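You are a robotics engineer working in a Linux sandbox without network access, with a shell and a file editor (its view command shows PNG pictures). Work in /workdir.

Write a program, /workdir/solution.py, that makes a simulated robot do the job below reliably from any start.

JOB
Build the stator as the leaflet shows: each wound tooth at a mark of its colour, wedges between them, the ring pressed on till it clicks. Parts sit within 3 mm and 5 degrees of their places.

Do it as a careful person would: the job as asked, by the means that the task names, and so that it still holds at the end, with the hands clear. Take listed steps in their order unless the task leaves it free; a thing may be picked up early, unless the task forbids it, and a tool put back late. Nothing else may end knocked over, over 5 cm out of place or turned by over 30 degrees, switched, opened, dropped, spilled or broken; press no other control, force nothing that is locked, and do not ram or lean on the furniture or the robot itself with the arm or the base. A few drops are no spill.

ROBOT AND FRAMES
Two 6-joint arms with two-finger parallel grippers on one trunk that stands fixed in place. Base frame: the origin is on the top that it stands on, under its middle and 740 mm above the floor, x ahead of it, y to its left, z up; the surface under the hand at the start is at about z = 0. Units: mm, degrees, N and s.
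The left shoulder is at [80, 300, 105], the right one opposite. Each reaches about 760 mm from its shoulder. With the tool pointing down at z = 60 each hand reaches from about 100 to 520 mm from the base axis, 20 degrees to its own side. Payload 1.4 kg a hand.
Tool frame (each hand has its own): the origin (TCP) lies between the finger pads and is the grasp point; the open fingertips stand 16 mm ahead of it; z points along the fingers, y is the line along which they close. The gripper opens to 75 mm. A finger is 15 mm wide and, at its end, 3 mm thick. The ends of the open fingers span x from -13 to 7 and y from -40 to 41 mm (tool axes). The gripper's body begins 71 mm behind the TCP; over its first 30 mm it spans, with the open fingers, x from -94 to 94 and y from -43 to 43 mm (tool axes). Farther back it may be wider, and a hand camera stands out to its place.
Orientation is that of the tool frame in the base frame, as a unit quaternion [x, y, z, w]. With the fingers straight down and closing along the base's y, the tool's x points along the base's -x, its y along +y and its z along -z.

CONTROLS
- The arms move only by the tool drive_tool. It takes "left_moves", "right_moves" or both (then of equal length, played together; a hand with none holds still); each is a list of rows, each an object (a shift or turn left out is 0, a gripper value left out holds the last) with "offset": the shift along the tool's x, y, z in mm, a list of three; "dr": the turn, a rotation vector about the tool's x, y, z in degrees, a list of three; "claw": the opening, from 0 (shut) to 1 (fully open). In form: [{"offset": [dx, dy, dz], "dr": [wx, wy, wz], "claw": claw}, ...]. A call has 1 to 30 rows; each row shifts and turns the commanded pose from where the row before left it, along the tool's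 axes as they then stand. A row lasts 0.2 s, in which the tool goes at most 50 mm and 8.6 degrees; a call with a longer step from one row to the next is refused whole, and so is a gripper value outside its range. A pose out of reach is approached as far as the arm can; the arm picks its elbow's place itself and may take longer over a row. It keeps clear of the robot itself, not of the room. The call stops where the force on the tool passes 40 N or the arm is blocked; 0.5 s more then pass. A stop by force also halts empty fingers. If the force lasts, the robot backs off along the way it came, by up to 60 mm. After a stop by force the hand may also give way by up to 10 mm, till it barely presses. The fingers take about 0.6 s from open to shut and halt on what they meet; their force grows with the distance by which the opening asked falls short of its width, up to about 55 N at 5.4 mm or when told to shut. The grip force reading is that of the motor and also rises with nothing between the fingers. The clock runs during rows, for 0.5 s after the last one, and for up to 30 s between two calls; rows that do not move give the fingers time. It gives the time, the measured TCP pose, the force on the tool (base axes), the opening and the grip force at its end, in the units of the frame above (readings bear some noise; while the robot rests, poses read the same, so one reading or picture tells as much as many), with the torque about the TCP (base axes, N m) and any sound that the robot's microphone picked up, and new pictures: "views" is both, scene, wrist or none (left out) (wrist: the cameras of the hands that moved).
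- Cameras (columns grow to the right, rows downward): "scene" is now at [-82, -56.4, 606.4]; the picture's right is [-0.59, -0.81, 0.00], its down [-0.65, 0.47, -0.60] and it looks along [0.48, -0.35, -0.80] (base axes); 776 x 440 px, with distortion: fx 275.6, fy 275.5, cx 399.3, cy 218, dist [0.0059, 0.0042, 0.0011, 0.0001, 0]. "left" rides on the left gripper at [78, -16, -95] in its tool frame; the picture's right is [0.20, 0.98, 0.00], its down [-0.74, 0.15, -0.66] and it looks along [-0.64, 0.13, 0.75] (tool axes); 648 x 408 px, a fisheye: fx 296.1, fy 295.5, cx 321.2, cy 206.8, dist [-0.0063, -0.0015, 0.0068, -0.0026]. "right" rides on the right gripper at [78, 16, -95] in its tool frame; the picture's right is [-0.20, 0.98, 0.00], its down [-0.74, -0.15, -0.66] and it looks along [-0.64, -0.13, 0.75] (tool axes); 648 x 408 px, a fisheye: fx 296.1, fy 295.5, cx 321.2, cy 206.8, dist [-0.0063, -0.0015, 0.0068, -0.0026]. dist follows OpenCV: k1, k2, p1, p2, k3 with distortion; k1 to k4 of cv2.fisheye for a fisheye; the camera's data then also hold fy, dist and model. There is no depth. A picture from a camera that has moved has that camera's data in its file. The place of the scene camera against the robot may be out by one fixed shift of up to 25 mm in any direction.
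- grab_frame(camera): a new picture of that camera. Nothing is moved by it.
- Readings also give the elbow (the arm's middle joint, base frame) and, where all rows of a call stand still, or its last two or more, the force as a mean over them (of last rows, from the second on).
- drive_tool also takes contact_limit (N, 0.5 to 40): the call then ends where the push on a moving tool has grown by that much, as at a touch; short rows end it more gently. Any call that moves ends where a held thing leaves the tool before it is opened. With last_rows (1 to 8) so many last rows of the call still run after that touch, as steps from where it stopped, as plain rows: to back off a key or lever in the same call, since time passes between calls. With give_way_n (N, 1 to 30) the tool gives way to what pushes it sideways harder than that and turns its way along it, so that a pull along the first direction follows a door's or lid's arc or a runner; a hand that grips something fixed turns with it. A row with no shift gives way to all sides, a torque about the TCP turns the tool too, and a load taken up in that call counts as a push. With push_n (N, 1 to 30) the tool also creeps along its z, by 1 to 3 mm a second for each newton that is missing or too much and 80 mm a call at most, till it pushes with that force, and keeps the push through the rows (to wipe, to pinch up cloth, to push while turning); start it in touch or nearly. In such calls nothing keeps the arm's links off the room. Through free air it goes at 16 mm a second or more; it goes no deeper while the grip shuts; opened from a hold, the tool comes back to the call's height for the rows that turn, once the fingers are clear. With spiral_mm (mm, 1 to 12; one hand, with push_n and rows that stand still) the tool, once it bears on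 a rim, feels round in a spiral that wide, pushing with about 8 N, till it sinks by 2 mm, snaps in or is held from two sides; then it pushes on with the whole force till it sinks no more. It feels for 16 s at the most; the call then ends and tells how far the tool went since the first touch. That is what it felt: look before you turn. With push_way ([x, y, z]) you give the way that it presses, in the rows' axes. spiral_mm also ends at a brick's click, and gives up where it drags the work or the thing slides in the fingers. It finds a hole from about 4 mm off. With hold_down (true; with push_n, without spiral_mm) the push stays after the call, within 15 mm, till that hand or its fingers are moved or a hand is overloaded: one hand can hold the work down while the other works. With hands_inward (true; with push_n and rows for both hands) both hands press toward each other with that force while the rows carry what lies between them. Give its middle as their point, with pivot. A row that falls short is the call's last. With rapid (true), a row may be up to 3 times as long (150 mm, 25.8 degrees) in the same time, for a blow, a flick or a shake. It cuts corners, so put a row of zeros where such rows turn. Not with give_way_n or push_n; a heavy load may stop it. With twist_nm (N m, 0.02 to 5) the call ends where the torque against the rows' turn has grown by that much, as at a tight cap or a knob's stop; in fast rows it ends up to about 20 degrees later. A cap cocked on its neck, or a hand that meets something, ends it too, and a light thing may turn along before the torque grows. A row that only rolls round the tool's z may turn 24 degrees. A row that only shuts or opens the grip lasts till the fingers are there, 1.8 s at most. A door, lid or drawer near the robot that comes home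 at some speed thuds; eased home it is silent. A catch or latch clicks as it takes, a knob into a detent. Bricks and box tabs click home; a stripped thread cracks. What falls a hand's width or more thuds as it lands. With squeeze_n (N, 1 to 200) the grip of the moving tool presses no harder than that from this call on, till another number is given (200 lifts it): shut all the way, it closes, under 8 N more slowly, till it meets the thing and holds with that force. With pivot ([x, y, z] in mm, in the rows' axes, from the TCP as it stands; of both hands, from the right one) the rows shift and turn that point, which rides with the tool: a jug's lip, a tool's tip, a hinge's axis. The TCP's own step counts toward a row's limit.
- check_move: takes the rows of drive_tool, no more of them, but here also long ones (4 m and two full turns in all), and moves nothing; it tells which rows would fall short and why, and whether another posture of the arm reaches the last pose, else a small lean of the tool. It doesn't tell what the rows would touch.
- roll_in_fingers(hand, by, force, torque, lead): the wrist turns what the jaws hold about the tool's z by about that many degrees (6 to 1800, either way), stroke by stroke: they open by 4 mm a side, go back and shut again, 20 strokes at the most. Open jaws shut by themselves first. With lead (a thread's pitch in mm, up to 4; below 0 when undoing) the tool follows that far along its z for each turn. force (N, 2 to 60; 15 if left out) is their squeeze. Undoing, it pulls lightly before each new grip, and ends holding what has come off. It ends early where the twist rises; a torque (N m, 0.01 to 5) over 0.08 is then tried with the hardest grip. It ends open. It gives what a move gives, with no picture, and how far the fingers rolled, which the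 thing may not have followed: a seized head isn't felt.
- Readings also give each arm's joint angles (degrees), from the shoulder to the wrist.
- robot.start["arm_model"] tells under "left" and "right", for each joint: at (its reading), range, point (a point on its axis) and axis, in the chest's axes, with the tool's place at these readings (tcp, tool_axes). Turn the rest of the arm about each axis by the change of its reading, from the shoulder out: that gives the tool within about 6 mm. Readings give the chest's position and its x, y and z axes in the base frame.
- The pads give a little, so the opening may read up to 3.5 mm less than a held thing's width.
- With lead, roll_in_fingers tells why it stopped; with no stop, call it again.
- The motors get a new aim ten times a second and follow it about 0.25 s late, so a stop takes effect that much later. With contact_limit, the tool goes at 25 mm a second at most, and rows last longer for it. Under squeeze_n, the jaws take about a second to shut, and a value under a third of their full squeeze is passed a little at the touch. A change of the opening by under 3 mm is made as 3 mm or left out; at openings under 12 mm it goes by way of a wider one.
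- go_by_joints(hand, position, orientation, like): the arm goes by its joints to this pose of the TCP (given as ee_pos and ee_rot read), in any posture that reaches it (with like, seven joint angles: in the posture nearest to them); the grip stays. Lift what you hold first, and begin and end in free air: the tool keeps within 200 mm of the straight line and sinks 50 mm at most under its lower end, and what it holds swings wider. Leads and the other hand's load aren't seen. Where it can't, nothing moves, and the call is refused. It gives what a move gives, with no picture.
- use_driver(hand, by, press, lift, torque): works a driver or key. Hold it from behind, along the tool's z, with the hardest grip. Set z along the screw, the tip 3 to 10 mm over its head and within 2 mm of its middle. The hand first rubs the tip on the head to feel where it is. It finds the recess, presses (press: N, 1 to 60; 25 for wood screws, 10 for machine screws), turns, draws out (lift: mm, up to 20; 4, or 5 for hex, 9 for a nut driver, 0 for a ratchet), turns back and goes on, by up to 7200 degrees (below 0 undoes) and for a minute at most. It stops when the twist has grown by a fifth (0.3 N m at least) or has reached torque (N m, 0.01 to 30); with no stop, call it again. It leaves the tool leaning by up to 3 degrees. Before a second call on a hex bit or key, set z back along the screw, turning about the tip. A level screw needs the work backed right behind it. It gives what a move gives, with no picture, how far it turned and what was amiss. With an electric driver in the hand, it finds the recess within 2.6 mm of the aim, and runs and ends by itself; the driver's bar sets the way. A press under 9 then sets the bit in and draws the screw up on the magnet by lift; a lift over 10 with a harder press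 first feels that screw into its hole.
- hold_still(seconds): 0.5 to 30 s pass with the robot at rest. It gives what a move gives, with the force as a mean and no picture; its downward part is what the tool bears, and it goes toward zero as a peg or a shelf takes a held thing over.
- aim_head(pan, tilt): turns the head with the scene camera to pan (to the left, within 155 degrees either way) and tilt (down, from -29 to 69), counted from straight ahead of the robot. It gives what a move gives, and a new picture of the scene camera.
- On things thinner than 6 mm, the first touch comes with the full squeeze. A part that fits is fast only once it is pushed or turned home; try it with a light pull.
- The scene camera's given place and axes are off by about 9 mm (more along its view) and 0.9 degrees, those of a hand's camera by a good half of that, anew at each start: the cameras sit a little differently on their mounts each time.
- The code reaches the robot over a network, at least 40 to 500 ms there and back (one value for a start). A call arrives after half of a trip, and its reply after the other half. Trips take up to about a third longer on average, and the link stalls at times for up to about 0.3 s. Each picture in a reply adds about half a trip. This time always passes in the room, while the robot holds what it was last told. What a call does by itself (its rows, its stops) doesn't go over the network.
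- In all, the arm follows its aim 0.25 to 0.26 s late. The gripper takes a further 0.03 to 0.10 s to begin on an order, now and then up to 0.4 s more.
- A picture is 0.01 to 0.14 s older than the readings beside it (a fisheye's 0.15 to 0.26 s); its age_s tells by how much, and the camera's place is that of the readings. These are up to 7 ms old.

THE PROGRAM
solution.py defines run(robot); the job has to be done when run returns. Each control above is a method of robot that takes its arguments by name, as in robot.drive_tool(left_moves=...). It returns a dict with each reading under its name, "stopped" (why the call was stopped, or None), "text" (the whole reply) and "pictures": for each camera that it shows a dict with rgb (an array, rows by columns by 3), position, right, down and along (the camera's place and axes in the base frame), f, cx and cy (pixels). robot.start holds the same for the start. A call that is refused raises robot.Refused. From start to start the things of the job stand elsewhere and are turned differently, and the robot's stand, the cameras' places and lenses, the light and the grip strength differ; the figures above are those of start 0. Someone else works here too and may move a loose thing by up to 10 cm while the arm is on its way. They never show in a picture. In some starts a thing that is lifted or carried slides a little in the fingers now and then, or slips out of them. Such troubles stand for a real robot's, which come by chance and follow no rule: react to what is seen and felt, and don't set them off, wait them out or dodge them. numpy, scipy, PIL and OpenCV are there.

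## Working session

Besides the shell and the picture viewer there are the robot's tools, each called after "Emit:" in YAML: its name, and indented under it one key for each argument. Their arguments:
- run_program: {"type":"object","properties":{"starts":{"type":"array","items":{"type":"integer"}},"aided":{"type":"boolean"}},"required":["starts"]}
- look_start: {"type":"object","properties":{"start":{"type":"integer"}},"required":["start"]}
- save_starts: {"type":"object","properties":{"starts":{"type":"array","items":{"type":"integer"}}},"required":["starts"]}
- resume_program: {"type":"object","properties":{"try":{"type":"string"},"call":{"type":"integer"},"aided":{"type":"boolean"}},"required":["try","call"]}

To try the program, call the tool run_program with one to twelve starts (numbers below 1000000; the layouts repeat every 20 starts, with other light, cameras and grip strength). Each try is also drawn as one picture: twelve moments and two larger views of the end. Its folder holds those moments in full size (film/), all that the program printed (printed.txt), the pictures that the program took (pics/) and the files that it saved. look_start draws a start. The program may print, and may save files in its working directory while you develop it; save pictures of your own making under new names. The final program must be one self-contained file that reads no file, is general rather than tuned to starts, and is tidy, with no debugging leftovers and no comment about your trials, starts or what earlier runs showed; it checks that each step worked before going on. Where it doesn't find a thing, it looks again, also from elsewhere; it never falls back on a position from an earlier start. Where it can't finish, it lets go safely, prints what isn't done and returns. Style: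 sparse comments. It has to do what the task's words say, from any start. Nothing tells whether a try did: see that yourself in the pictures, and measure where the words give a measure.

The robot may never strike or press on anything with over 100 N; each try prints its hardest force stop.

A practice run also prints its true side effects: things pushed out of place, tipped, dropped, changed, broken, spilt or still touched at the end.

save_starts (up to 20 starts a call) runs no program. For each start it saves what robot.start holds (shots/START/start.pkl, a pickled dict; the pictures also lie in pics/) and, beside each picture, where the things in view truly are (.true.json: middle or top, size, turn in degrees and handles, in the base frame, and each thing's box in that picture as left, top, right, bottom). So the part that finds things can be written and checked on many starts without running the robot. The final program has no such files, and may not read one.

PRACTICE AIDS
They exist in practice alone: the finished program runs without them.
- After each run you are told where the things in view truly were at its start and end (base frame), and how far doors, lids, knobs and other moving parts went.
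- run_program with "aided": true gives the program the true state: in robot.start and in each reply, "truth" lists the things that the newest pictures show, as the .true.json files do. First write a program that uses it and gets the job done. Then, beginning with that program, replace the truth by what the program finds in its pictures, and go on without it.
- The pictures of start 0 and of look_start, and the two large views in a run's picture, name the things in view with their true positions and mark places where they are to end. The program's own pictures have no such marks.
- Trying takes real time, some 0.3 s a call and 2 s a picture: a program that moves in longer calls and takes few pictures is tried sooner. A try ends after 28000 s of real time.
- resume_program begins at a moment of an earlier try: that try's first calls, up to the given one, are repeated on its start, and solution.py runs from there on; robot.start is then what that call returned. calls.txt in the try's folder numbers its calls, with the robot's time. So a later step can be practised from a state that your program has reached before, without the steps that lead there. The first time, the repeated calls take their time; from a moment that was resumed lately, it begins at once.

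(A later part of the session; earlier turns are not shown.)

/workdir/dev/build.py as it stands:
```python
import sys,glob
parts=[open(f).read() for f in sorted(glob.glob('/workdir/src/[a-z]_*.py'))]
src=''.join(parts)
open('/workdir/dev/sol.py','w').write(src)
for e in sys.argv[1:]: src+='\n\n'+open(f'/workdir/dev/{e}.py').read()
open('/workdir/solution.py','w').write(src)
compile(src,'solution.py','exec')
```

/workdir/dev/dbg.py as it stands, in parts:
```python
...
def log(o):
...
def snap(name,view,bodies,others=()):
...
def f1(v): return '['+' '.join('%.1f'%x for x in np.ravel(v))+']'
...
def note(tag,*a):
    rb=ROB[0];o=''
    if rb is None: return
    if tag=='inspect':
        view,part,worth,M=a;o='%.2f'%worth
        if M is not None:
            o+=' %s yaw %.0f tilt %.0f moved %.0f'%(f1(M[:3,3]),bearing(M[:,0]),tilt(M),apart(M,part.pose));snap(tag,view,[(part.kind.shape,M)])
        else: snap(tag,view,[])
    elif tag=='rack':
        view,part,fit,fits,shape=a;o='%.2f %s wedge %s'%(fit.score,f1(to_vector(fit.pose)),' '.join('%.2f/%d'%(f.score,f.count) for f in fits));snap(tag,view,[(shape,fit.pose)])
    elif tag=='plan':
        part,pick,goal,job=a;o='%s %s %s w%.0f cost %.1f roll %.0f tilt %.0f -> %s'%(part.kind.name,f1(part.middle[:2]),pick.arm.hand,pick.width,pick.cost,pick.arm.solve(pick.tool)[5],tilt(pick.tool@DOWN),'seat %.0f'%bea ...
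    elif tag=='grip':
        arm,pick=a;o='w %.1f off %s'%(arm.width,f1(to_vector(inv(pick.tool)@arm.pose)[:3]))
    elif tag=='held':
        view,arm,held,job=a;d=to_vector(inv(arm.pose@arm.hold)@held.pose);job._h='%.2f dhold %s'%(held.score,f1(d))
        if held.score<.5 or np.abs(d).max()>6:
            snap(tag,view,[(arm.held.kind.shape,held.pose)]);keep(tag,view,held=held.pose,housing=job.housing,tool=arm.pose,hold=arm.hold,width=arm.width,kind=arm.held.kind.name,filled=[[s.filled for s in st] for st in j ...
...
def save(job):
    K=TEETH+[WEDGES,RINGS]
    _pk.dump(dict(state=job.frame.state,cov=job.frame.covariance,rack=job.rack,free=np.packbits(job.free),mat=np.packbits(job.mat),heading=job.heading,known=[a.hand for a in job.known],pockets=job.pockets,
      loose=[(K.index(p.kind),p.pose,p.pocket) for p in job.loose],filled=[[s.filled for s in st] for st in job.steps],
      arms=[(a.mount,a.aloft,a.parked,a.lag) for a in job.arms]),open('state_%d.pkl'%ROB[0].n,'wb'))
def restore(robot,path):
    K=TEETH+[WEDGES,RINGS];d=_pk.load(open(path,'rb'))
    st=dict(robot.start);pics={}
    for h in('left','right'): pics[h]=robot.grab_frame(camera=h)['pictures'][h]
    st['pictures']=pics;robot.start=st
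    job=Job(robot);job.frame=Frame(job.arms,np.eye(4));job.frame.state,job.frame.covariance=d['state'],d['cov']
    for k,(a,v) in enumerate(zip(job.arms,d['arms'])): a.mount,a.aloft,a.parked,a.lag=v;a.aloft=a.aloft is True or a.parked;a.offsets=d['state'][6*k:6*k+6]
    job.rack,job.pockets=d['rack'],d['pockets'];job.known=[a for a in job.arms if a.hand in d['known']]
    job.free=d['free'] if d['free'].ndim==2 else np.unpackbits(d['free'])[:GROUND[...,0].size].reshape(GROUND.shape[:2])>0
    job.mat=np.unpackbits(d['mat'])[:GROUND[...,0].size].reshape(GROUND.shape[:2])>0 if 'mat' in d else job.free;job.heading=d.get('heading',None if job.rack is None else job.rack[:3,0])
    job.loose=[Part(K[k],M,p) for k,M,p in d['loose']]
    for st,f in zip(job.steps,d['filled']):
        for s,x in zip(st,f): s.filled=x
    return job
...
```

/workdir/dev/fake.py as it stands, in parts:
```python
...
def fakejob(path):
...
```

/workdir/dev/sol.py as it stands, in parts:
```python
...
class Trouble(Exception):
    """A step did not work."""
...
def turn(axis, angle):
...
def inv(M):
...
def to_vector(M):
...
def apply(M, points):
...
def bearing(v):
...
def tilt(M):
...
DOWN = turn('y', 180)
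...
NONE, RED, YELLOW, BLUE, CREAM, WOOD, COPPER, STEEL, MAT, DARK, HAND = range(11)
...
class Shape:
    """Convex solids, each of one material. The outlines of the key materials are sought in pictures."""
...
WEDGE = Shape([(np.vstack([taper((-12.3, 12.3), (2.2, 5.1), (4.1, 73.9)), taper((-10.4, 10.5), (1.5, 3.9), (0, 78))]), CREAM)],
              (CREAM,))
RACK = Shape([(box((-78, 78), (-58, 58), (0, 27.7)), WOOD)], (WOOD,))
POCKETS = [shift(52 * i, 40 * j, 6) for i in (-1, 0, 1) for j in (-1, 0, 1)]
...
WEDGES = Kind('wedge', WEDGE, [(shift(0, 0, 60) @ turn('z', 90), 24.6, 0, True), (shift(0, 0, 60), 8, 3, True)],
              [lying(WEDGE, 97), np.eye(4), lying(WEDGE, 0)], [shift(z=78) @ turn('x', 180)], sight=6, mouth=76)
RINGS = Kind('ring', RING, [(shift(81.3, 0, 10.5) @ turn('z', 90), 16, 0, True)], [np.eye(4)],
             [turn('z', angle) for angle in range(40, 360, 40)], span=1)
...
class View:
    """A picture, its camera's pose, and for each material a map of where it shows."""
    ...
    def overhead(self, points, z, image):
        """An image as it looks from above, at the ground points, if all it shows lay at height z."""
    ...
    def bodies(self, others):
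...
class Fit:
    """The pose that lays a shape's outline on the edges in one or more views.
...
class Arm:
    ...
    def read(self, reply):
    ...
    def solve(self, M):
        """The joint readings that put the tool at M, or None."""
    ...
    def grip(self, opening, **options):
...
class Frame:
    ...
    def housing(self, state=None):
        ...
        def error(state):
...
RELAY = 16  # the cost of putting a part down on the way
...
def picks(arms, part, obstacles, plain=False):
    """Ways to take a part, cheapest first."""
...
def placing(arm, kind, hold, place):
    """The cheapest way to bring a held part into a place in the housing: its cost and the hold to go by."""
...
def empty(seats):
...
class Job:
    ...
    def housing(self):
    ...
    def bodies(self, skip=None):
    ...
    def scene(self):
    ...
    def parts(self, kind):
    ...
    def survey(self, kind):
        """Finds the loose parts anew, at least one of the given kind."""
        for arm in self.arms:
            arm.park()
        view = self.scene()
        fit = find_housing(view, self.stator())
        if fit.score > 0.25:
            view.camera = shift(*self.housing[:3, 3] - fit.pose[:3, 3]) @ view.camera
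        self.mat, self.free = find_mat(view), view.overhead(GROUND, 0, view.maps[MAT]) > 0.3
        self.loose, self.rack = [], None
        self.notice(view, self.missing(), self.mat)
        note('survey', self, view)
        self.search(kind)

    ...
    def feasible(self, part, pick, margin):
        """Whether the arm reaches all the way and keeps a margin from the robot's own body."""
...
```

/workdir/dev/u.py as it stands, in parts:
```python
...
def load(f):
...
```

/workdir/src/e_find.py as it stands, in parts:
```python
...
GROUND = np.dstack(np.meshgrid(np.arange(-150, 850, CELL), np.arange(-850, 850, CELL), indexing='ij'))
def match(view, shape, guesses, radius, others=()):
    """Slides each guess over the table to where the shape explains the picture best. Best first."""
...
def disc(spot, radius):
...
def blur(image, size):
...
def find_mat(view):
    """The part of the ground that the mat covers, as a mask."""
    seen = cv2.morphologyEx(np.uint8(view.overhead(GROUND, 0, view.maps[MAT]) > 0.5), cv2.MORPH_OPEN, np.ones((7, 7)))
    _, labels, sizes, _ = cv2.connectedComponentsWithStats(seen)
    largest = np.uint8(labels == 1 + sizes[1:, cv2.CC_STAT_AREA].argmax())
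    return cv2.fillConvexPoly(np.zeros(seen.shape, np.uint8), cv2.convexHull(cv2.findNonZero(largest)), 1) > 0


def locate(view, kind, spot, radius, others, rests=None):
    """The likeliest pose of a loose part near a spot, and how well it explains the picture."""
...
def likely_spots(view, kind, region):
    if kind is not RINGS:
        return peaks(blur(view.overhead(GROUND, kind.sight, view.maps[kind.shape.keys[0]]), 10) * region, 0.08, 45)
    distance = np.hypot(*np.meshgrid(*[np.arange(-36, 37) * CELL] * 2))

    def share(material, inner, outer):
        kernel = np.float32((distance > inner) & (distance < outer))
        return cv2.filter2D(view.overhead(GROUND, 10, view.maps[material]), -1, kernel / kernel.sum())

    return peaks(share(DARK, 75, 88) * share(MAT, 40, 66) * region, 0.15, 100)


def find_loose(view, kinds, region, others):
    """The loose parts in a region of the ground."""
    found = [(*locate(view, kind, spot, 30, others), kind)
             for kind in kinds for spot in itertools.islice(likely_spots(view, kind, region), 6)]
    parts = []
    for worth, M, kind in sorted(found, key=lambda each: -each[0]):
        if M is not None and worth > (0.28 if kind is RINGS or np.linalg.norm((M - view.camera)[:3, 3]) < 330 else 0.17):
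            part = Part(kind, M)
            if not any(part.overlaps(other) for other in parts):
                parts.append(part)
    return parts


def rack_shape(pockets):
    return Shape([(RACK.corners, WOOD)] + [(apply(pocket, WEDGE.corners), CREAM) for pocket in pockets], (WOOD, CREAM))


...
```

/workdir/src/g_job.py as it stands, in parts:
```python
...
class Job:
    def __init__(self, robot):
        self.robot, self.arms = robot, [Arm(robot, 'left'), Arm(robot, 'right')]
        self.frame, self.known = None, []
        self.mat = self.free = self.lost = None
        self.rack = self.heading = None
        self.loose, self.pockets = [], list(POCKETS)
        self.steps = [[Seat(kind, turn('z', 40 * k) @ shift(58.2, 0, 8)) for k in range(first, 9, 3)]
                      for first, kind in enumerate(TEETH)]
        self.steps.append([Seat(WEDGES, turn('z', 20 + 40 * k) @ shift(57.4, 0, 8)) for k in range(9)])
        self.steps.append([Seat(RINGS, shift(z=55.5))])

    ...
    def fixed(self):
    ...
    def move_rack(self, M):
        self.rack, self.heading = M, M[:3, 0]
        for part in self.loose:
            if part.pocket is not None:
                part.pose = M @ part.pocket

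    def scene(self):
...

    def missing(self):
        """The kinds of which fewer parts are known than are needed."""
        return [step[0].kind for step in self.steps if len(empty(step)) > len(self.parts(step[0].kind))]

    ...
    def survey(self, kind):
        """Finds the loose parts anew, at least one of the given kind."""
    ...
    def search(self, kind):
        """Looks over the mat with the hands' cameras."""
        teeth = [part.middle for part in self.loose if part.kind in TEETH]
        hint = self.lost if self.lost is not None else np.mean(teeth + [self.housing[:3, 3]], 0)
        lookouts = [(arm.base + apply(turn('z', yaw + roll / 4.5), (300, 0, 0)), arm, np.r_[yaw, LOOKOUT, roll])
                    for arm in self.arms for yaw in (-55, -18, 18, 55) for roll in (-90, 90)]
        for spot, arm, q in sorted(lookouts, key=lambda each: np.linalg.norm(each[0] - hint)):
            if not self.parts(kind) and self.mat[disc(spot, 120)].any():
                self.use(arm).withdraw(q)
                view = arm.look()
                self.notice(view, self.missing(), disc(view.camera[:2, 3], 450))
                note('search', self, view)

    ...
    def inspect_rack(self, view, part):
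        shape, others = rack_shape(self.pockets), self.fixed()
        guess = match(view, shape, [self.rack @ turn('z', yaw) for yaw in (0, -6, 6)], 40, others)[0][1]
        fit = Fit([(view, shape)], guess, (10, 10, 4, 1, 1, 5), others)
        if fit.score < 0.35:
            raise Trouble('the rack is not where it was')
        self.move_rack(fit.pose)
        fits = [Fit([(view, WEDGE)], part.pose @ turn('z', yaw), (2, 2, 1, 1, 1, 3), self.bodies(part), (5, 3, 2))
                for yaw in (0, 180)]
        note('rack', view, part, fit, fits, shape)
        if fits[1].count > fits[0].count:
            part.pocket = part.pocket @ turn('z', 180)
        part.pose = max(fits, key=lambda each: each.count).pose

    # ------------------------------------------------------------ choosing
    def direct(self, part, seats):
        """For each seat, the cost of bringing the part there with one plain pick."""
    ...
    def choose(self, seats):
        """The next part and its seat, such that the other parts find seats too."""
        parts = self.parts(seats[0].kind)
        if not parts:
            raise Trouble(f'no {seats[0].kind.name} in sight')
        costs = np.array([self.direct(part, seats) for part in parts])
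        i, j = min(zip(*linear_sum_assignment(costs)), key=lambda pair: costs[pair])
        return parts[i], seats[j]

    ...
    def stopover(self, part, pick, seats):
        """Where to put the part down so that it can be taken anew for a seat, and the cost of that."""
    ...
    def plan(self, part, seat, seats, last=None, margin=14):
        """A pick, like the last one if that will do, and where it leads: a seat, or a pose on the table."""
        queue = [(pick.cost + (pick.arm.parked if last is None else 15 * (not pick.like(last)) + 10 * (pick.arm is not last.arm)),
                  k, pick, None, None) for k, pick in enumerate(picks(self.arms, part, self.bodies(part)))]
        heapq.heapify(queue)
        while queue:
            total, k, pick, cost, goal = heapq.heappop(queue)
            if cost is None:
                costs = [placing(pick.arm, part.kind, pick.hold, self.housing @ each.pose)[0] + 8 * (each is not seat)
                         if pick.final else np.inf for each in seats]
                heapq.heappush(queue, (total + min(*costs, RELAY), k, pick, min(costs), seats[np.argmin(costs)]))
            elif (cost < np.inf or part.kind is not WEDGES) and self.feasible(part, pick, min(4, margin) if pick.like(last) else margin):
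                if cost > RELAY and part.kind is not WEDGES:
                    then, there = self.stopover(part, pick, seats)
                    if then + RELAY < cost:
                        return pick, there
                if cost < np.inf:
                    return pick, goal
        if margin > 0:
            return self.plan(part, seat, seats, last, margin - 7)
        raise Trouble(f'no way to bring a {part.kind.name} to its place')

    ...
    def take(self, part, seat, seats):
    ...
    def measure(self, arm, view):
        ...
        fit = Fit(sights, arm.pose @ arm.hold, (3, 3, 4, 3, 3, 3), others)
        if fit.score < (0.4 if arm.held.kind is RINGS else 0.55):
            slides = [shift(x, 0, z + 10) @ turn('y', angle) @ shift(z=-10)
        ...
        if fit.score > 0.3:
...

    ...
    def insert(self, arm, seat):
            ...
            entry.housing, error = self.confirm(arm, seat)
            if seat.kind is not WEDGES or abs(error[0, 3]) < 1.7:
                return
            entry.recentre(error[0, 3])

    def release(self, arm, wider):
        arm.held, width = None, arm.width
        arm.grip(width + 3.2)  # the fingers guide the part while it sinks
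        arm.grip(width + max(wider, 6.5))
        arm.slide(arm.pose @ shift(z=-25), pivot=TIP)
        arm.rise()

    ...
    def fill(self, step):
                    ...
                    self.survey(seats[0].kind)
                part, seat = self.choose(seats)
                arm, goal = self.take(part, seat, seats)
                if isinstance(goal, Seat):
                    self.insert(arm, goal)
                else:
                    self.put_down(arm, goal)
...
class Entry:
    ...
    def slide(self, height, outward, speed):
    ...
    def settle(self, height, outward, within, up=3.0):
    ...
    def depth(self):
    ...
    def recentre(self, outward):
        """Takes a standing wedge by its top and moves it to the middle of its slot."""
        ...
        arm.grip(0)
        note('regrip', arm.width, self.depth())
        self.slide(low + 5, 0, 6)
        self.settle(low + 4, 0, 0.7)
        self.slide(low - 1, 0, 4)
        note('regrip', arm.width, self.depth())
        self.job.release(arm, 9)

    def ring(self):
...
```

```bash
cd /workdir; grep -a " rack " runs/035_start40/log.txt | head -9 | cut -c1-120; ls runs/035_start40/s01[2-4]* ; python - <<'E'
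import cv2,numpy as np,glob
d='/workdir/runs/035_start40/'
ims=[cv2.imread(glob.glob(d+'s%03d*'%k)[0]) for k in (12,13,17)]
print(ims[0].shape)
o=np.hstack([im[200:816,380:900] for im in ims]);cv2.imwrite('/workdir/a.png',o)
E
```

```text
#5 s1 267s rack 0.91 [179.5 -461.2 -0.3 -0.8 -0.4 -123.3] wedge 0.93/61 0.79/50
#80 s8 339s rack 0.94 [179.5 -461.4 0.2 -0.8 -0.5 -123.0] wedge 0.91/67 0.70/52
#102 s12 364s rack 0.90 [178.9 -461.2 -0.1 -1.0 -0.8 -122.9] wedge 0.82/44 0.75/49
#153 s20 431s survey wed[170.3 71.6]L rin[561.9 -464.4] rack [181.3 -460.8] state [-3.0 0.5 -0.2 -1.8 4.6 -1.5 -0.6 -1.1
#157 s21 436s rack 0.94 [180.0 -460.6 -0.9 -1.7 -0.8 -122.8] wedge 0.98/57 0.86/51
#184 s25 468s rack 0.91 [179.7 -460.4 0.1 -1.2 -0.7 -122.8] wedge 0.89/35 0.84/29
#209 s29 500s rack 0.95 [178.5 -460.7 0.5 -1.2 -0.7 -123.0] wedge 0.93/69 0.74/54
#234 s33 530s rack 0.89 [176.3 -460.6 -1.3 -1.0 -0.4 -123.2] wedge 0.97/62 0.87/53
#259 s37 562s rack 0.98 [175.5 -460.3 -1.1 -1.3 -0.5 -123.2] wedge 0.99/68 0.65/44
runs/035_start40/s012_rack.jpg
runs/035_start40/s013_sight.jpg
runs/035_start40/s014_sight.jpg
(816, 1296, 3)
```

View /workdir/a.png

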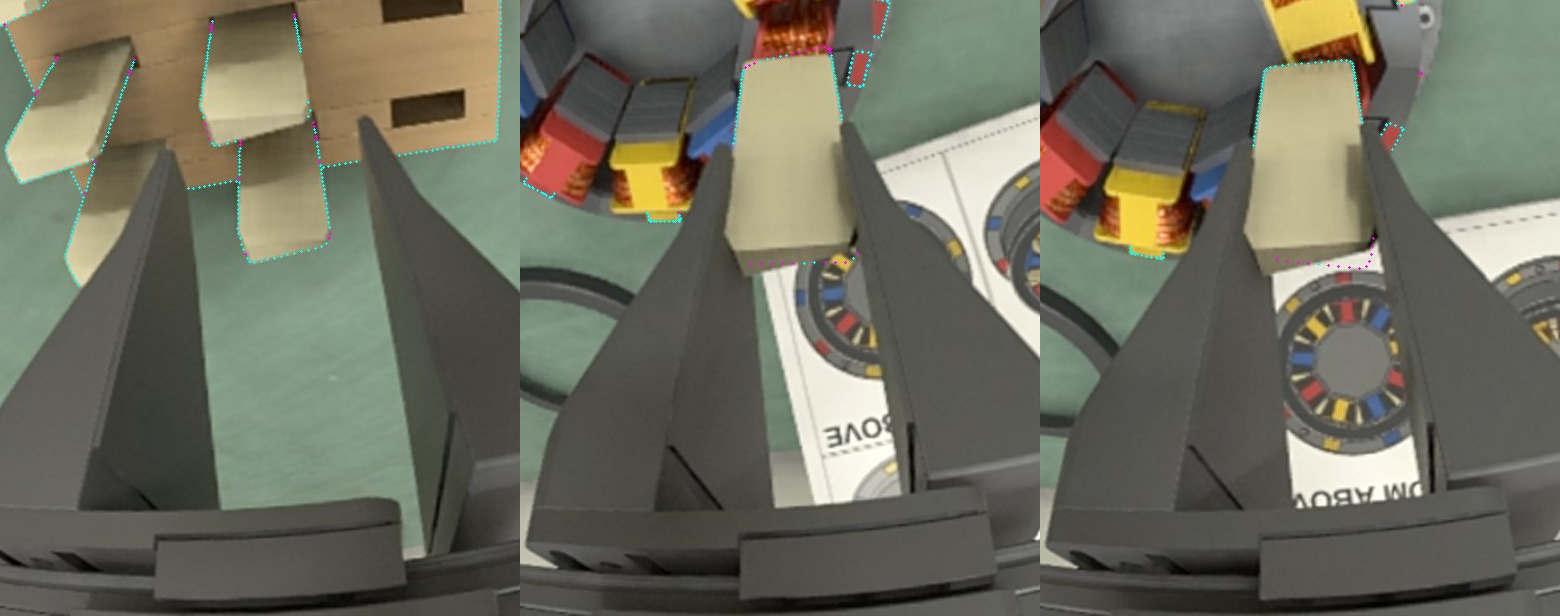

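```bash
cd /workdir/dev; export OMP_NUM_THREADS=1; cat > t1.py <<'E'
from fake import *
for s in range(20):
    T=json.load(open(glob.glob(f'/workdir/shots/{s}/pics/*scene.true.json')[0]))['things']
    print(s,sorted({t['yaw'] for t in T if 'wedge' in t['name']}),end='; ')
print()
job=fakejob('../runs/035_start40/state_344.pkl')
seats=empty(job.steps[3]);print([bearing((job.housing@s.pose)[:,0]) for s in seats])
part=job.parts(WEDGES)[0];print(part.pose)
P=picks(job.arms,part,job.bodies(part));print(len(P))
for p in P[:30]: print(p.arm.hand,'%.1f'%p.cost,p.width,'tilt %.0f'%tilt(p.tool@DOWN),p.arm.solve(p.tool),[placing(p.arm,WEDGES,p.hold,job.housing@s.pose)[0] for s in seats],job.feasible(part,p,7))
E
python t1.py
```

```text
0 [-123.0]; 1 [-84.0]; 2 [-87.0]; 3 [-62.0]; 4 [-81.0]; 5 [-11.0]; 6 [-78.0]; 7 [-58.0]; 8 [-83.0]; 9 [-116.0]; 10 [-86.0]; 11 [-54.0]; 12 [-72.0]; 13 [-129.0]; 14 [-18.0]; 15 [-109.0]; 16 [-61.0]; 17 [-64.0]; 18 [-73.0]; 19 [-74.0]; 
[np.float64(39.562702295100465)]
[[ -0.78  -0.09   0.61 146.09]
 [ -0.61  -0.08  -0.79 102.3 ]
 [  0.12  -0.99   0.01   3.1 ]
 [  0.     0.     0.     1.  ]]
17
right 0.0 24.6 tilt 40 [  49.09   25.47  114.6    37.47   40.1  -104.  ] [inf] True
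left 0.0 24.6 tilt 28 [-54.53  38.86  86.48  82.93 -13.26   3.16] [inf] True
left 0.0 24.6 tilt 7 [-55.04  12.05 115.45  52.52 -11.45   7.53] [inf] True
right 0.0 24.6 tilt 40 [ 58.98  22.19 105.88  41.4   39.08  63.29] [inf] True
right 0.0 24.6 tilt 34 [ 61.49  23.4  102.3   45.34  33.33  62.19] [inf] True
right 0.0 24.6 tilt 28 [64.02 25.07 98.54 49.25 27.71 60.94] [inf] True
right 0.0 24.6 tilt 7 [74.92 38.4  78.27 68.71  3.86 53.54] [inf] True
left 0.0 24.6 tilt 35 [-60.76 -30.96 155.82  21.29  -3.61  14.95] [inf] True
left 0.0 24.6 tilt 29 [-59.39 -24.8  150.46  26.35  -5.69  13.79] [inf] True
left 0.0 24.6 tilt 7 [-55.99   3.44 125.49  50.98 -11.42   8.47] [inf] True
right 0.0 24.6 tilt 7 [79.29 44.72 67.58 72.8   4.3  49.18] [inf] True
right 0.7 24.6 tilt 34 [  51.09   24.53  112.1    41.29   34.23 -105.38] [inf] True
right 1.5 24.6 tilt 28 [  53.28   24.11  109.32   45.08   28.41 -106.95] [inf] True
left 2.7 24.6 tilt 41 [-68.08 -35.13 159.72  17.84   7.3   20.59] [inf] True
left 7.3 24.6 tilt 40 [-73.16 -32.02 157.85  19.64  15.05  25.31] [inf] True
right 8.2 24.6 tilt 12 [  63.77   33.5    86.78   70.21    4.75 -115.09] [inf] True
right 14.0 24.6 tilt 29 [ 90.47  56.    56.81  83.8  -23.75  39.66] [inf] True
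```

```bash
cd /workdir
cat > dev/ed.py <<'E'
def sub(f,a,b,n=1):
    p='/workdir/src/'+f;s=open(p).read();assert s.count(a)>=1,(f,a[:70]);open(p,'w').write(s.replace(a,b) if n==0 else s.replace(a,b,n))
def dsub(a,b):
    p='/workdir/dev/dbg.py';s=open(p).read();assert a in s,a[:70];open(p,'w').write(s.replace(a,b))
g='g_job.py'
E
cd dev; python - <<'E'
from ed import *
sub(g,"""        arm.held, width = None, arm.width
        arm.grip(width + 3.2)  # the fingers guide the part while it sinks
        arm.grip(width + max(wider, 6.5))
""","""        arm.held = None
        arm.grip(arm.width + wider)
""")
sub('e_find.py',"""def rack_shape(pockets):
    return Shape([(RACK.corners, WOOD)] + [(apply(pocket, WEDGE.corners), CREAM) for pocket in pockets], (WOOD, CREAM))""",
"""def rack_shape(pockets, yaw=0):
    wedges = [(apply(pocket @ turn('z', yaw), WEDGE.corners), CREAM) for pocket in pockets]
    return Shape([(RACK.corners, WOOD)] + wedges, (WOOD, CREAM))""")
sub(g,"""                part.pose = M @ part.pocket
""","""                part.pose = M @ part.pocket @ turn('z', 180 * (self.votes < 0))
""")
sub(g,"""        self.loose, self.pockets = [], list(POCKETS)
""","""        self.votes = 0  # the evidence that the thick edges in the rack point along its heading
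        self.loose, self.pockets, self.setbacks = [], list(POCKETS), []
""")
sub(g,"""        shape, others = rack_shape(self.pockets), self.fixed()
        guess = match(view, shape, [self.rack @ turn('z', yaw) for yaw in (0, -6, 6)], 40, others)[0][1]
        fit = Fit([(view, shape)], guess, (10, 10, 4, 1, 1, 5), others)
        if fit.score < 0.35:
            raise Trouble('the rack is not where it was')
        self.move_rack(fit.pose)
        fits = [Fit([(view, WEDGE)], part.pose @ turn('z', yaw), (2, 2, 1, 1, 1, 3), self.bodies(part), (5, 3, 2))
                for yaw in (0, 180)]
        note('rack', view, part, fit, fits, shape)
        if fits[1].count > fits[0].count:
            part.pocket = part.pocket @ turn('z', 180)
        part.pose = max(fits, key=lambda each: each.count).pose
""","""        shapes, others = [rack_shape(self.pockets, yaw) for yaw in (0, 180)], self.fixed()
        guess = match(view, shapes[0], [self.rack @ turn('z', yaw) for yaw in (0, -6, 6)], 40, others)[0][1]
        fits = [Fit([(view, shape)], guess, (10, 10, 4, 1, 1, 5), others) for shape in shapes]
        if max(fit.score for fit in fits) < 0.35:
            raise Trouble('the rack is not where it was')
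        self.votes += fits[0].score - fits[1].score
        self.move_rack(fits[int(self.votes < 0)].pose)
        fit = Fit([(view, WEDGE)], part.pose, (2, 2, 1, 1, 1, 3), self.bodies(part), (5, 3, 2))
        note('rack', view, part, fit, fits, shapes[int(self.votes < 0)], self)
        part.pose = fit.pose
""")
dsub("""view,part,fit,fits,shape=a;o='%.2f %s wedge %s'%(fit.score,f1(to_vector(fit.pose)),' '.join('%.2f/%d'%(f.score,f.count) for f in fits));snap(tag,view,[(shape,fit.pose)])""",
"""view,part,fit,fits,shape,job=a;o='%.2f %s both %s votes %.2f'%(fit.score,f1(to_vector(job.rack)[[0,1,5]]),' '.join('%.2f/%d'%(f.score,f.count) for f in fits),job.votes);snap(tag,view,[(shape,job.rack)])""")
dsub("heading=job.heading,","heading=job.heading,votes=job.votes,")
dsub("    job.rack,job.pockets=d['rack'],d['pockets'];","    job.votes=d.get('votes',0);job.rack,job.pockets=d['rack'],d['pockets'];")
sub(g,"""        if fit.score < (0.4 if arm.held.kind is RINGS else 0.55):""","""        if arm.held.kind is WEDGES:
            other = Fit(sights, arm.pose @ arm.hold @ turn('z', 180), (3, 3, 4, 3, 3, 3), others)
            note('ways', fit.score, other.score)
            fit = other if other.score > fit.score + 0.1 else fit
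        if fit.score < (0.4 if arm.held.kind is RINGS else 0.55):""")
sub(g,"""        queue = [(pick.cost + (pick""","""        relay = RELAY * (2 if part.kind is WEDGES else 1)
        queue = [(pick.cost + (pick""")
sub(g,"min(*costs, RELAY)","min(*costs, relay)")
sub(g,"""            elif (cost < np.inf or part.kind is not WEDGES) and self.feasible(""","""            elif self.feasible(""")
sub(g,"""                if cost > RELAY and part.kind is not WEDGES:
                    then, there = self.stopover(part, pick, seats)
                    if then + RELAY < cost:""","""                if cost > relay:
                    then, there = self.stopover(part, pick, seats)
                    if then + relay < cost:""")
sub(g,"""            if seat.kind is not WEDGES or abs(error[0, 3]) < 1.7:
                return
            entry.recentre(error[0, 3])
""","""            outward = apply(error, WEDGE.middle)[0]
            if seat.kind is not WEDGES or abs(outward) < 1.7:
                return
            entry.recentre(outward)
""")
sub(g,"""        note('regrip', arm.width, self.depth())
        self.slide(low + 5, 0, 6)
        self.settle(low + 4, 0, 0.7)
        self.slide(low - 1, 0, 4)
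        note('regrip', arm.width, self.depth())
""","""        note('regrip', arm.width, self.depth())
        gripped = inv(self.housing @ self.seat.pose) @ arm.pose @ arm.hold
        height, goal = self.bottom + gripped[2, 3], gripped[0, 3] - 0.8 * outward
        self.slide(height + 3, goal, 6)
        self.settle(height + 2, goal, 0.7, 1.5)
        note('regrip', arm.width, self.depth())
""")
sub(g,"""        costs = np.array([self.direct(part, seats) for part in parts])
""","""        costs = np.array([self.direct(part, seats) + 25 * self.failures(part) for part in parts])
""")
sub(g,"""    def missing(self):""","""    def failures(self, part):
        return sum(np.linalg.norm(part.middle - spot) < 25 for spot in self.setbacks)

    def missing(self):""")
sub(g,"""            if not self.parts(kind) and self.mat""","""            if all(self.failures(part) > 1 for part in self.parts(kind)) and self.mat""")
sub(g,"""                part, seat = self.choose(seats)
                arm, goal = self.take(part, seat, seats)
""","""                part, seat = self.choose(seats)
                self.setbacks.append(part.middle)
                arm, goal = self.take(part, seat, seats)
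                self.setbacks.pop()
""")
sub('e_find.py',"""    return cv2.fillConvexPoly(np.zeros(seen.shape, np.uint8), cv2.convexHull(cv2.findNonZero(largest)), 1) > 0
""","""    hull = cv2.fillConvexPoly(np.zeros(seen.shape, np.uint8), cv2.convexHull(cv2.findNonZero(largest)), 1)
    return (hull > 0) & (GROUND[..., 0] > 0)
""")
sub('e_find.py',"""    if kind is not RINGS:
        return peaks""","""    if kind is WEDGES:  # the leaflet and the floor have their colour too
        region = region & (blur(view.overhead(GROUND, 0, view.maps[MAT]), 30) > 0.4)
    if kind is not RINGS:
        return peaks""")
E
cat x_drop.py; cd ..; python dev/build.py dbg; cd dev; cat > t2.py <<'E'
from fake import *
job=fakejob('../runs/035_start40/state_344.pkl')
for f in sorted(glob.glob('../runs/035_start40/v*survey.pkl'))[:8]:
    d=load(f);v=View(d['lens'],d['camera']);reg=find_mat(v)&~disc(job.housing[:2,3],95)
    print([(s.round(),round(locate(v,WEDGES,s,30,job.fixed())[0],2)) for s in itertools.islice(likely_spots(v,WEDGES,reg),6)])
seats=empty(job.steps[3]);part=job.parts(WEDGES)[0]
t=time.time();p,goal=job.plan(part,seats[0],seats);print(time.time()-t,p.arm.hand,tilt(p.tool@DOWN),goal,p.arm.solve(goal@inv(p.hold)))
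E
python t2.py
```

```text
def run(robot):
    ROB[0]=Tap(robot);job=Job(ROB[0]);job.prepare();job.survey()
    seats=job.steps[3];spots=[(330,130),(250,330),(200,-20)]
    P=[]
    for k in range(2):
        part,seat=job.choose(seats);arm,goal=job.take(part,seat,seats)
        sp=job.spots(part)[2*k]
        M=shift(*sp,60)@turn('z',bearing(sp-arm.base[:2]))@turn('y',-40*(1-k))@inv(arm.hold)
        M=shift(*sp,100 if k==0 else 160)@turn('z',bearing(sp-arm.base[:2]))@turn('y',-40 if k==0 else -8)@DOWN
        arm.travel(arm.pose_at(arm.joints(M)));arm.held=None;arm.grip(75);robot.hold_still(seconds=1)
        v=arm.look();snap('drop',v,[]);keep('drop',v)
        t=[t for t in ROB[0].truth if 'wedge' in t['name'] and t['centre'][2]<20];log(str(t))
        if not t: continue
        c=np.array(min(t,key=lambda t:np.linalg.norm(t['centre'][:2]-sp))['centre'])
        for roll,lean,z in ((0,0,45),(-80,0,45),(80,0,45),(0,30,40),(-70,30,40),(70,30,40))[:6-3*k]:
            M=shift(c[0],c[1],z)@turn('z',bearing(c-arm.base)+roll)@turn('y',-lean)@shift(-15-lean)@DOWN
            if arm.solve(M) is None or room(apply(M,hand_points(75)),job.bodies())<10: log('skip');continue
            arm.travel(M);v=arm.look();snap('wedge',v,[]);keep('wedge',v,c=c)
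    job.survey()
[(array([ 213., -574.]), np.float64(0.56)), (array([165.,  74.]), np.float64(0.84)), (array([ 249., -535.]), np.float64(0.43)), (array([ 168., -565.]), np.float64(0.55)), (array([192.,  38.]), np.float64(0.84)), (array([ 276., -325.]), -1)]
[(array([165.,  74.]), np.float64(0.85)), (array([ 474., -340.]), -1), (array([192.,  38.]), np.float64(0.85)), (array([ 276., -325.]), -1), (array([ 198., -565.]), np.float64(0.02)), (array([ 273., -454.]), np.float64(0.04))]
[(array([165.,  74.]), np.float64(0.85)), (array([ 474., -343.]), -1), (array([192.,  38.]), np.float64(0.85)), (array([ 276., -325.]), -1), (array([ 336., -169.]), -1), (array([ 201., -565.]), np.float64(0.0))]
[(array([165.,  74.]), np.float64(0.85)), (array([ 474., -343.]), -1), (array([192.,  38.]), np.float64(0.85)), (array([ 276., -325.]), -1), (array([ 198., -565.]), np.float64(0.01)), (array([ 336., -169.]), -1)]
[(array([165.,  74.]), np.float64(0.85)), (array([192.,  38.]), np.float64(0.86)), (array([ 276., -325.]), -1), (array([ 474., -343.]), -1), (array([ 198., -565.]), np.float64(0.01)), (array([ 336., -169.]), -1)]
[(array([165.,  74.]), np.float64(0.85)), (array([192.,  38.]), np.float64(0.85)), (array([ 474., -343.]), -1), (array([ 276., -325.]), -1), (array([ 198., -565.]), np.float64(0.01)), (array([ 336., -169.]), -1)]
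[(array([165.,  74.]), np.float64(0.85)), (array([192.,  38.]), np.float64(0.85)), (array([ 474., -343.]), -1), (array([ 276., -325.]), -1), (array([ 198., -565.]), np.float64(0.01)), (array([ 426., -370.]), -1)]
[(array([165.,  74.]), np.float64(0.85)), (array([192.,  38.]), np.float64(0.85)), (array([ 474., -343.]), -1), (array([ 276., -325.]), -1), (array([ 201., -565.]), np.float64(0.0)), (array([ 336., -169.]), -1)]
0.16847586631774902 right 39.814915057074415 [[   0.87   -0.5     0.    147.  ]
 [   0.5     0.87    0.   -109.  ]
 [   0.      0.      1.      0.  ]
 [   0.      0.      0.      1.  ]] [ 32.26 -19.14 139.76  56.88  50.29  87.24]
```

```bash
cd /workdir/dev; python - <<'E'
from ed import *
sub(g,"        self.loose, self.rack = [], None\n","        self.loose, self.rack = [], None if self.pockets else self.rack\n")
sub('e_find.py',"likely_spots(view, kind, region), 6)]","likely_spots(view, kind, region), 12 if kind is WEDGES else 6)]")
E
cd ..; echo /workdir/runs/035_start40/state_344.pkl > dev/RES; python dev/build.py dbg res; sed -n 598,603p runs/035_start40/calls.txt
```

```text
598 773.4 s grab_frame
599 774.3 s grab_frame
600 777.2 s drive_tool
601 777.4 s grab_frame
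602 779.5 s grab_frame
603 781.5 s grab_frame
```

Emit:
resume_program:
  try: "035_start40"
  call: 601
  aided: true

```text
start 40: the program ran to its end; ended at 893 s after 78 calls; force stops 0; side effects: none; picture: runs/036_start40/film.png
truly, at the start (base frame, mm): red wound tooth middle [407.0, -120.0, 34.0], turned 8.0 degrees; yellow wound tooth middle [345.0, 137.0, 34.0], turned 0.0 degrees; blue wound tooth middle [396.0, -17.0, 34.0], turned 3.0 degrees; red wound tooth middle [147.0, -78.0, 34.0], turned -19.0 degrees; yellow wound tooth middle [262.0, 113.0, 34.0], turned 30.0 degrees; blue wound tooth middle [353.0, 74.0, 34.0], turned 29.0 degrees; red wound tooth middle [174.0, -144.0, 34.0], turned -12.0 degrees; yellow wound tooth middle [217.0, 1.0, 34.0], turned 4.0 degrees; blue wound tooth middle [219.0, -54.0, 34.0], turned -2.0 degrees; cream spacer wedge middle [153.0, -437.0, 45.0], turned -123.0 degrees; cream spacer wedge middle [125.0, -481.0, 45.0], turned -123.0 degrees; cream spacer wedge middle [215.0, -415.0, 45.0], turned -123.0 degrees; cream spacer wedge middle [187.0, -458.0, 45.0], turned -123.0 degrees; cream spacer wedge middle [159.0, -502.0, 45.0], turned -123.0 degrees; cream spacer wedge middle [249.0, -436.0, 45.0], turned -123.0 degrees; cream spacer wedge middle [221.0, -480.0, 45.0], turned -123.0 degrees
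truly, at the end (base frame, mm): red wound tooth middle [384.0, -210.0, 42.0], turned 60.0 degrees; yellow wound tooth middle [345.0, -202.0, 42.0], turned 101.0 degrees; blue wound tooth middle [411.0, -240.0, 42.0], turned 21.0 degrees; red wound tooth middle [296.0, -260.0, 42.0], turned 180.0 degrees; yellow wound tooth middle [410.0, -281.0, 42.0], turned -20.0 degrees; blue wound tooth middle [311.0, -222.0, 42.0], turned 142.0 degrees; red wound tooth middle [384.0, -311.0, 42.0], turned -59.0 degrees; yellow wound tooth middle [311.0, -297.0, 42.0], turned -140.0 degrees; blue wound tooth middle [344.0, -318.0, 42.0], turned -99.0 degrees; cream spacer wedge middle [365.0, -203.0, 47.0], turned 80.0 degrees; cream spacer wedge middle [327.0, -210.0, 47.0], turned 121.0 degrees; cream spacer wedge middle [399.0, -297.0, 47.0], turned -40.0 degrees; cream spacer wedge middle [302.0, -279.0, 47.0], turned -160.0 degrees; cream spacer wedge middle [399.0, -223.0, 47.0], turned 40.0 degrees; cream spacer wedge middle [414.0, -261.0, 47.0], turned 0.0 degrees; cream spacer wedge middle [326.0, -310.0, 47.0], turned -120.0 degrees
```

```bash
cd /workdir; cat > dev/lv.sh <<'E'
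#!/bin/bash
# lv.sh DIR FROM TO : log lines by call number
awk -v a=$2 -v b=$3 '{n=$1; sub("#","",n); if (n+0>=a && n+0<=b || $1!~/^#/) print}' /workdir/runs/$1/log.txt | grep -avE "${4:-s (check|ways|settled)}" | sed -E 's/confirm .* at/confirm/; s/^(#[0-9]+ s[0-9]+) [0-9]+s/\1/; s/ state .*//' | cut -c1-${5:-150}
E
chmod +x dev/lv.sh; dev/lv.sh 036_start40 0 200 | head -50
```

```text
#4 s0 plan wedge [170.1 71.5] left w25 cost 0.0 roll 3 tilt 28 -> table [147.0 -109.0]
#6 s1 inspect 0.74 [195.7 47.0 4.1] yaw 37 tilt 91 moved 74
#8 s1 plan wedge [172.1 78.1] right w25 cost 0.0 roll 61 tilt 40 -> seat -20
#10 s2 inspect 0.75 [190.1 45.6 9.9] yaw 38 tilt 89 moved 6
#11 s2 plan wedge [166.1 76.3] right w25 cost 0.0 roll 60 tilt 36 -> seat -20
#14 s2 grip w 23.2 off [-3.8 0.9 -4.7]
#17 s3 sight 0.93 dhold [0.6 -3.1 0.6 -1.0 -1.7 2.3] H 0.75 dH [-1.4 -1.2 -0.5]
#20 s4 sight 0.95 dhold [0.3 0.1 0.6 -0.2 -0.6 0.0] H 0.83 dH [-1.3 -0.1 0.2]
#23 s4 down depth 8.8 of 35.6 nose [2.4 1.2] rot [-0.0 -0.5 0.3] F [1.4 2.5 -0.6]
#24 s4 down depth 22.5 of 35.6 nose [-1.5 0.4] rot [0.4 -0.0 -0.3] F [-0.7 0.8 1.0]
#25 s4 down depth 35.8 of 35.6 nose [-0.2 1.5] rot [0.1 0.6 0.3] F [0.9 1.7 1.0]
#29 s5 confirm [-0.2 0.3 -0.0 -0.0 0.0 0.3] TRUE r 0.1 z 47.0 dyaw 0 tilt 0
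#29 s5 plan ring [560.7 -463.9] right w16 cost 0.0 roll -87 tilt 1 -> seat 0
#31 s6 inspect 0.48 [558.3 -467.6 1.6] yaw -1 tilt 1 moved 4
#31 s6 plan ring [558.2 -467.5] right w16 cost 0.0 roll -88 tilt 1 -> seat 0
#37 s6 grip w 15.5 off [-1.2 0.1 -1.6]
#40 s7 sight 0.64 dhold [-1.0 -2.6 -0.5 0.0 -0.3 -0.5] H 0.85 dH [0.1 0.2 -0.5]
#46 s8 sight 0.65 dhold [0.0 -0.1 0.0 0.0 0.0 1.3] H 0.98 dH [-1.3 0.4 -0.8]
#48 s9 sight 0.54 dhold [0.1 0.0 0.0 0.0 -0.0 1.0] H 0.90 dH [-1.3 -0.5 -0.9]
#53 s9 down depth 3.9 of 3.2 nose [1.0 -0.5] rot [-0.0 -0.2 -0.2] F [0.8 0.2 1.4]
#59 s10 ring 0.91 0.74 at [0.1 -1.0 -0.9 -0.1 -0.0 0.0] dH [1.6 1.3 -1.6]
#65 s10 stance left 16.29 [-53.8 50.3 43.3 71.6 -4.3 103.5] [56.7 56.8 18.6]
#67 s11 ring 0.90 0.67 at [0.9 -0.1 0.6 0.2 0.0 -0.0] dH [-0.7 -1.7 -0.5]
#69 s11 stance right 0.70 [-4.6 19.4 89.4 70.7 -0.4 19.6] [-58.3 -58.8 21.4]
#70 s11 press 1 [1.9 0.2 2.8 -1.6 0.9 1.0] [-0.7 -1.4 2.2 2.4 -0.6 7.9] None
#71 s11 press 4 [0.4 -0.4 1.9 1.8 -2.8 6.4] [-0.8 -1.6 1.8 1.7 0.0 9.3] None
   #72 heard: snap
#72 s11 press 8 [2.4 1.8 -0.6 2.4 -1.9 10.0] [-0.1 0.3 0.6 1.2 -0.3 12.9] snap
#78 s11 end filled [3, 3, 3, 9, 1] clicked True t 892  tooth min [-1.3 -0.5 0.0 0.4 0.0] max [0.6 0.4 0.0 2.4 0.0] wedge min [-1.0 -0.5 0.0 0.4 0.0] m
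```

```bash
cd /workdir; python dev/build.py dbg; cat > dev/lg.sh <<'E'
#!/bin/bash
# brief digest of the logs of a run number
for d in /workdir/runs/$1_start*; do echo "== $(basename $d) searches $(grep -ac 's search' $d/log.txt) regrips $(( $(grep -ac 's regrip' $d/log.txt) / 2 )) relays $(grep -aA1 -E 's (grip|plan)' $d/log.txt | grep -aE 's (grip|plan)' | grep -aB1 ' grip ' | grep -ac table) $(grep -a 'press ' $d/log.txt | tail -1 | cut -d' ' -f4,5)"; grep -aE "trouble|end filled|Error|File|pushed|   #" $d/log.txt | grep -av "heard: snap" | sed -E 's/^(#[0-9]+ s[0-9]+) [0-9]+s/\1/' | cut -c1-${2:-190} | head -${3:-12}; done
E
```

```text
(no output)
```

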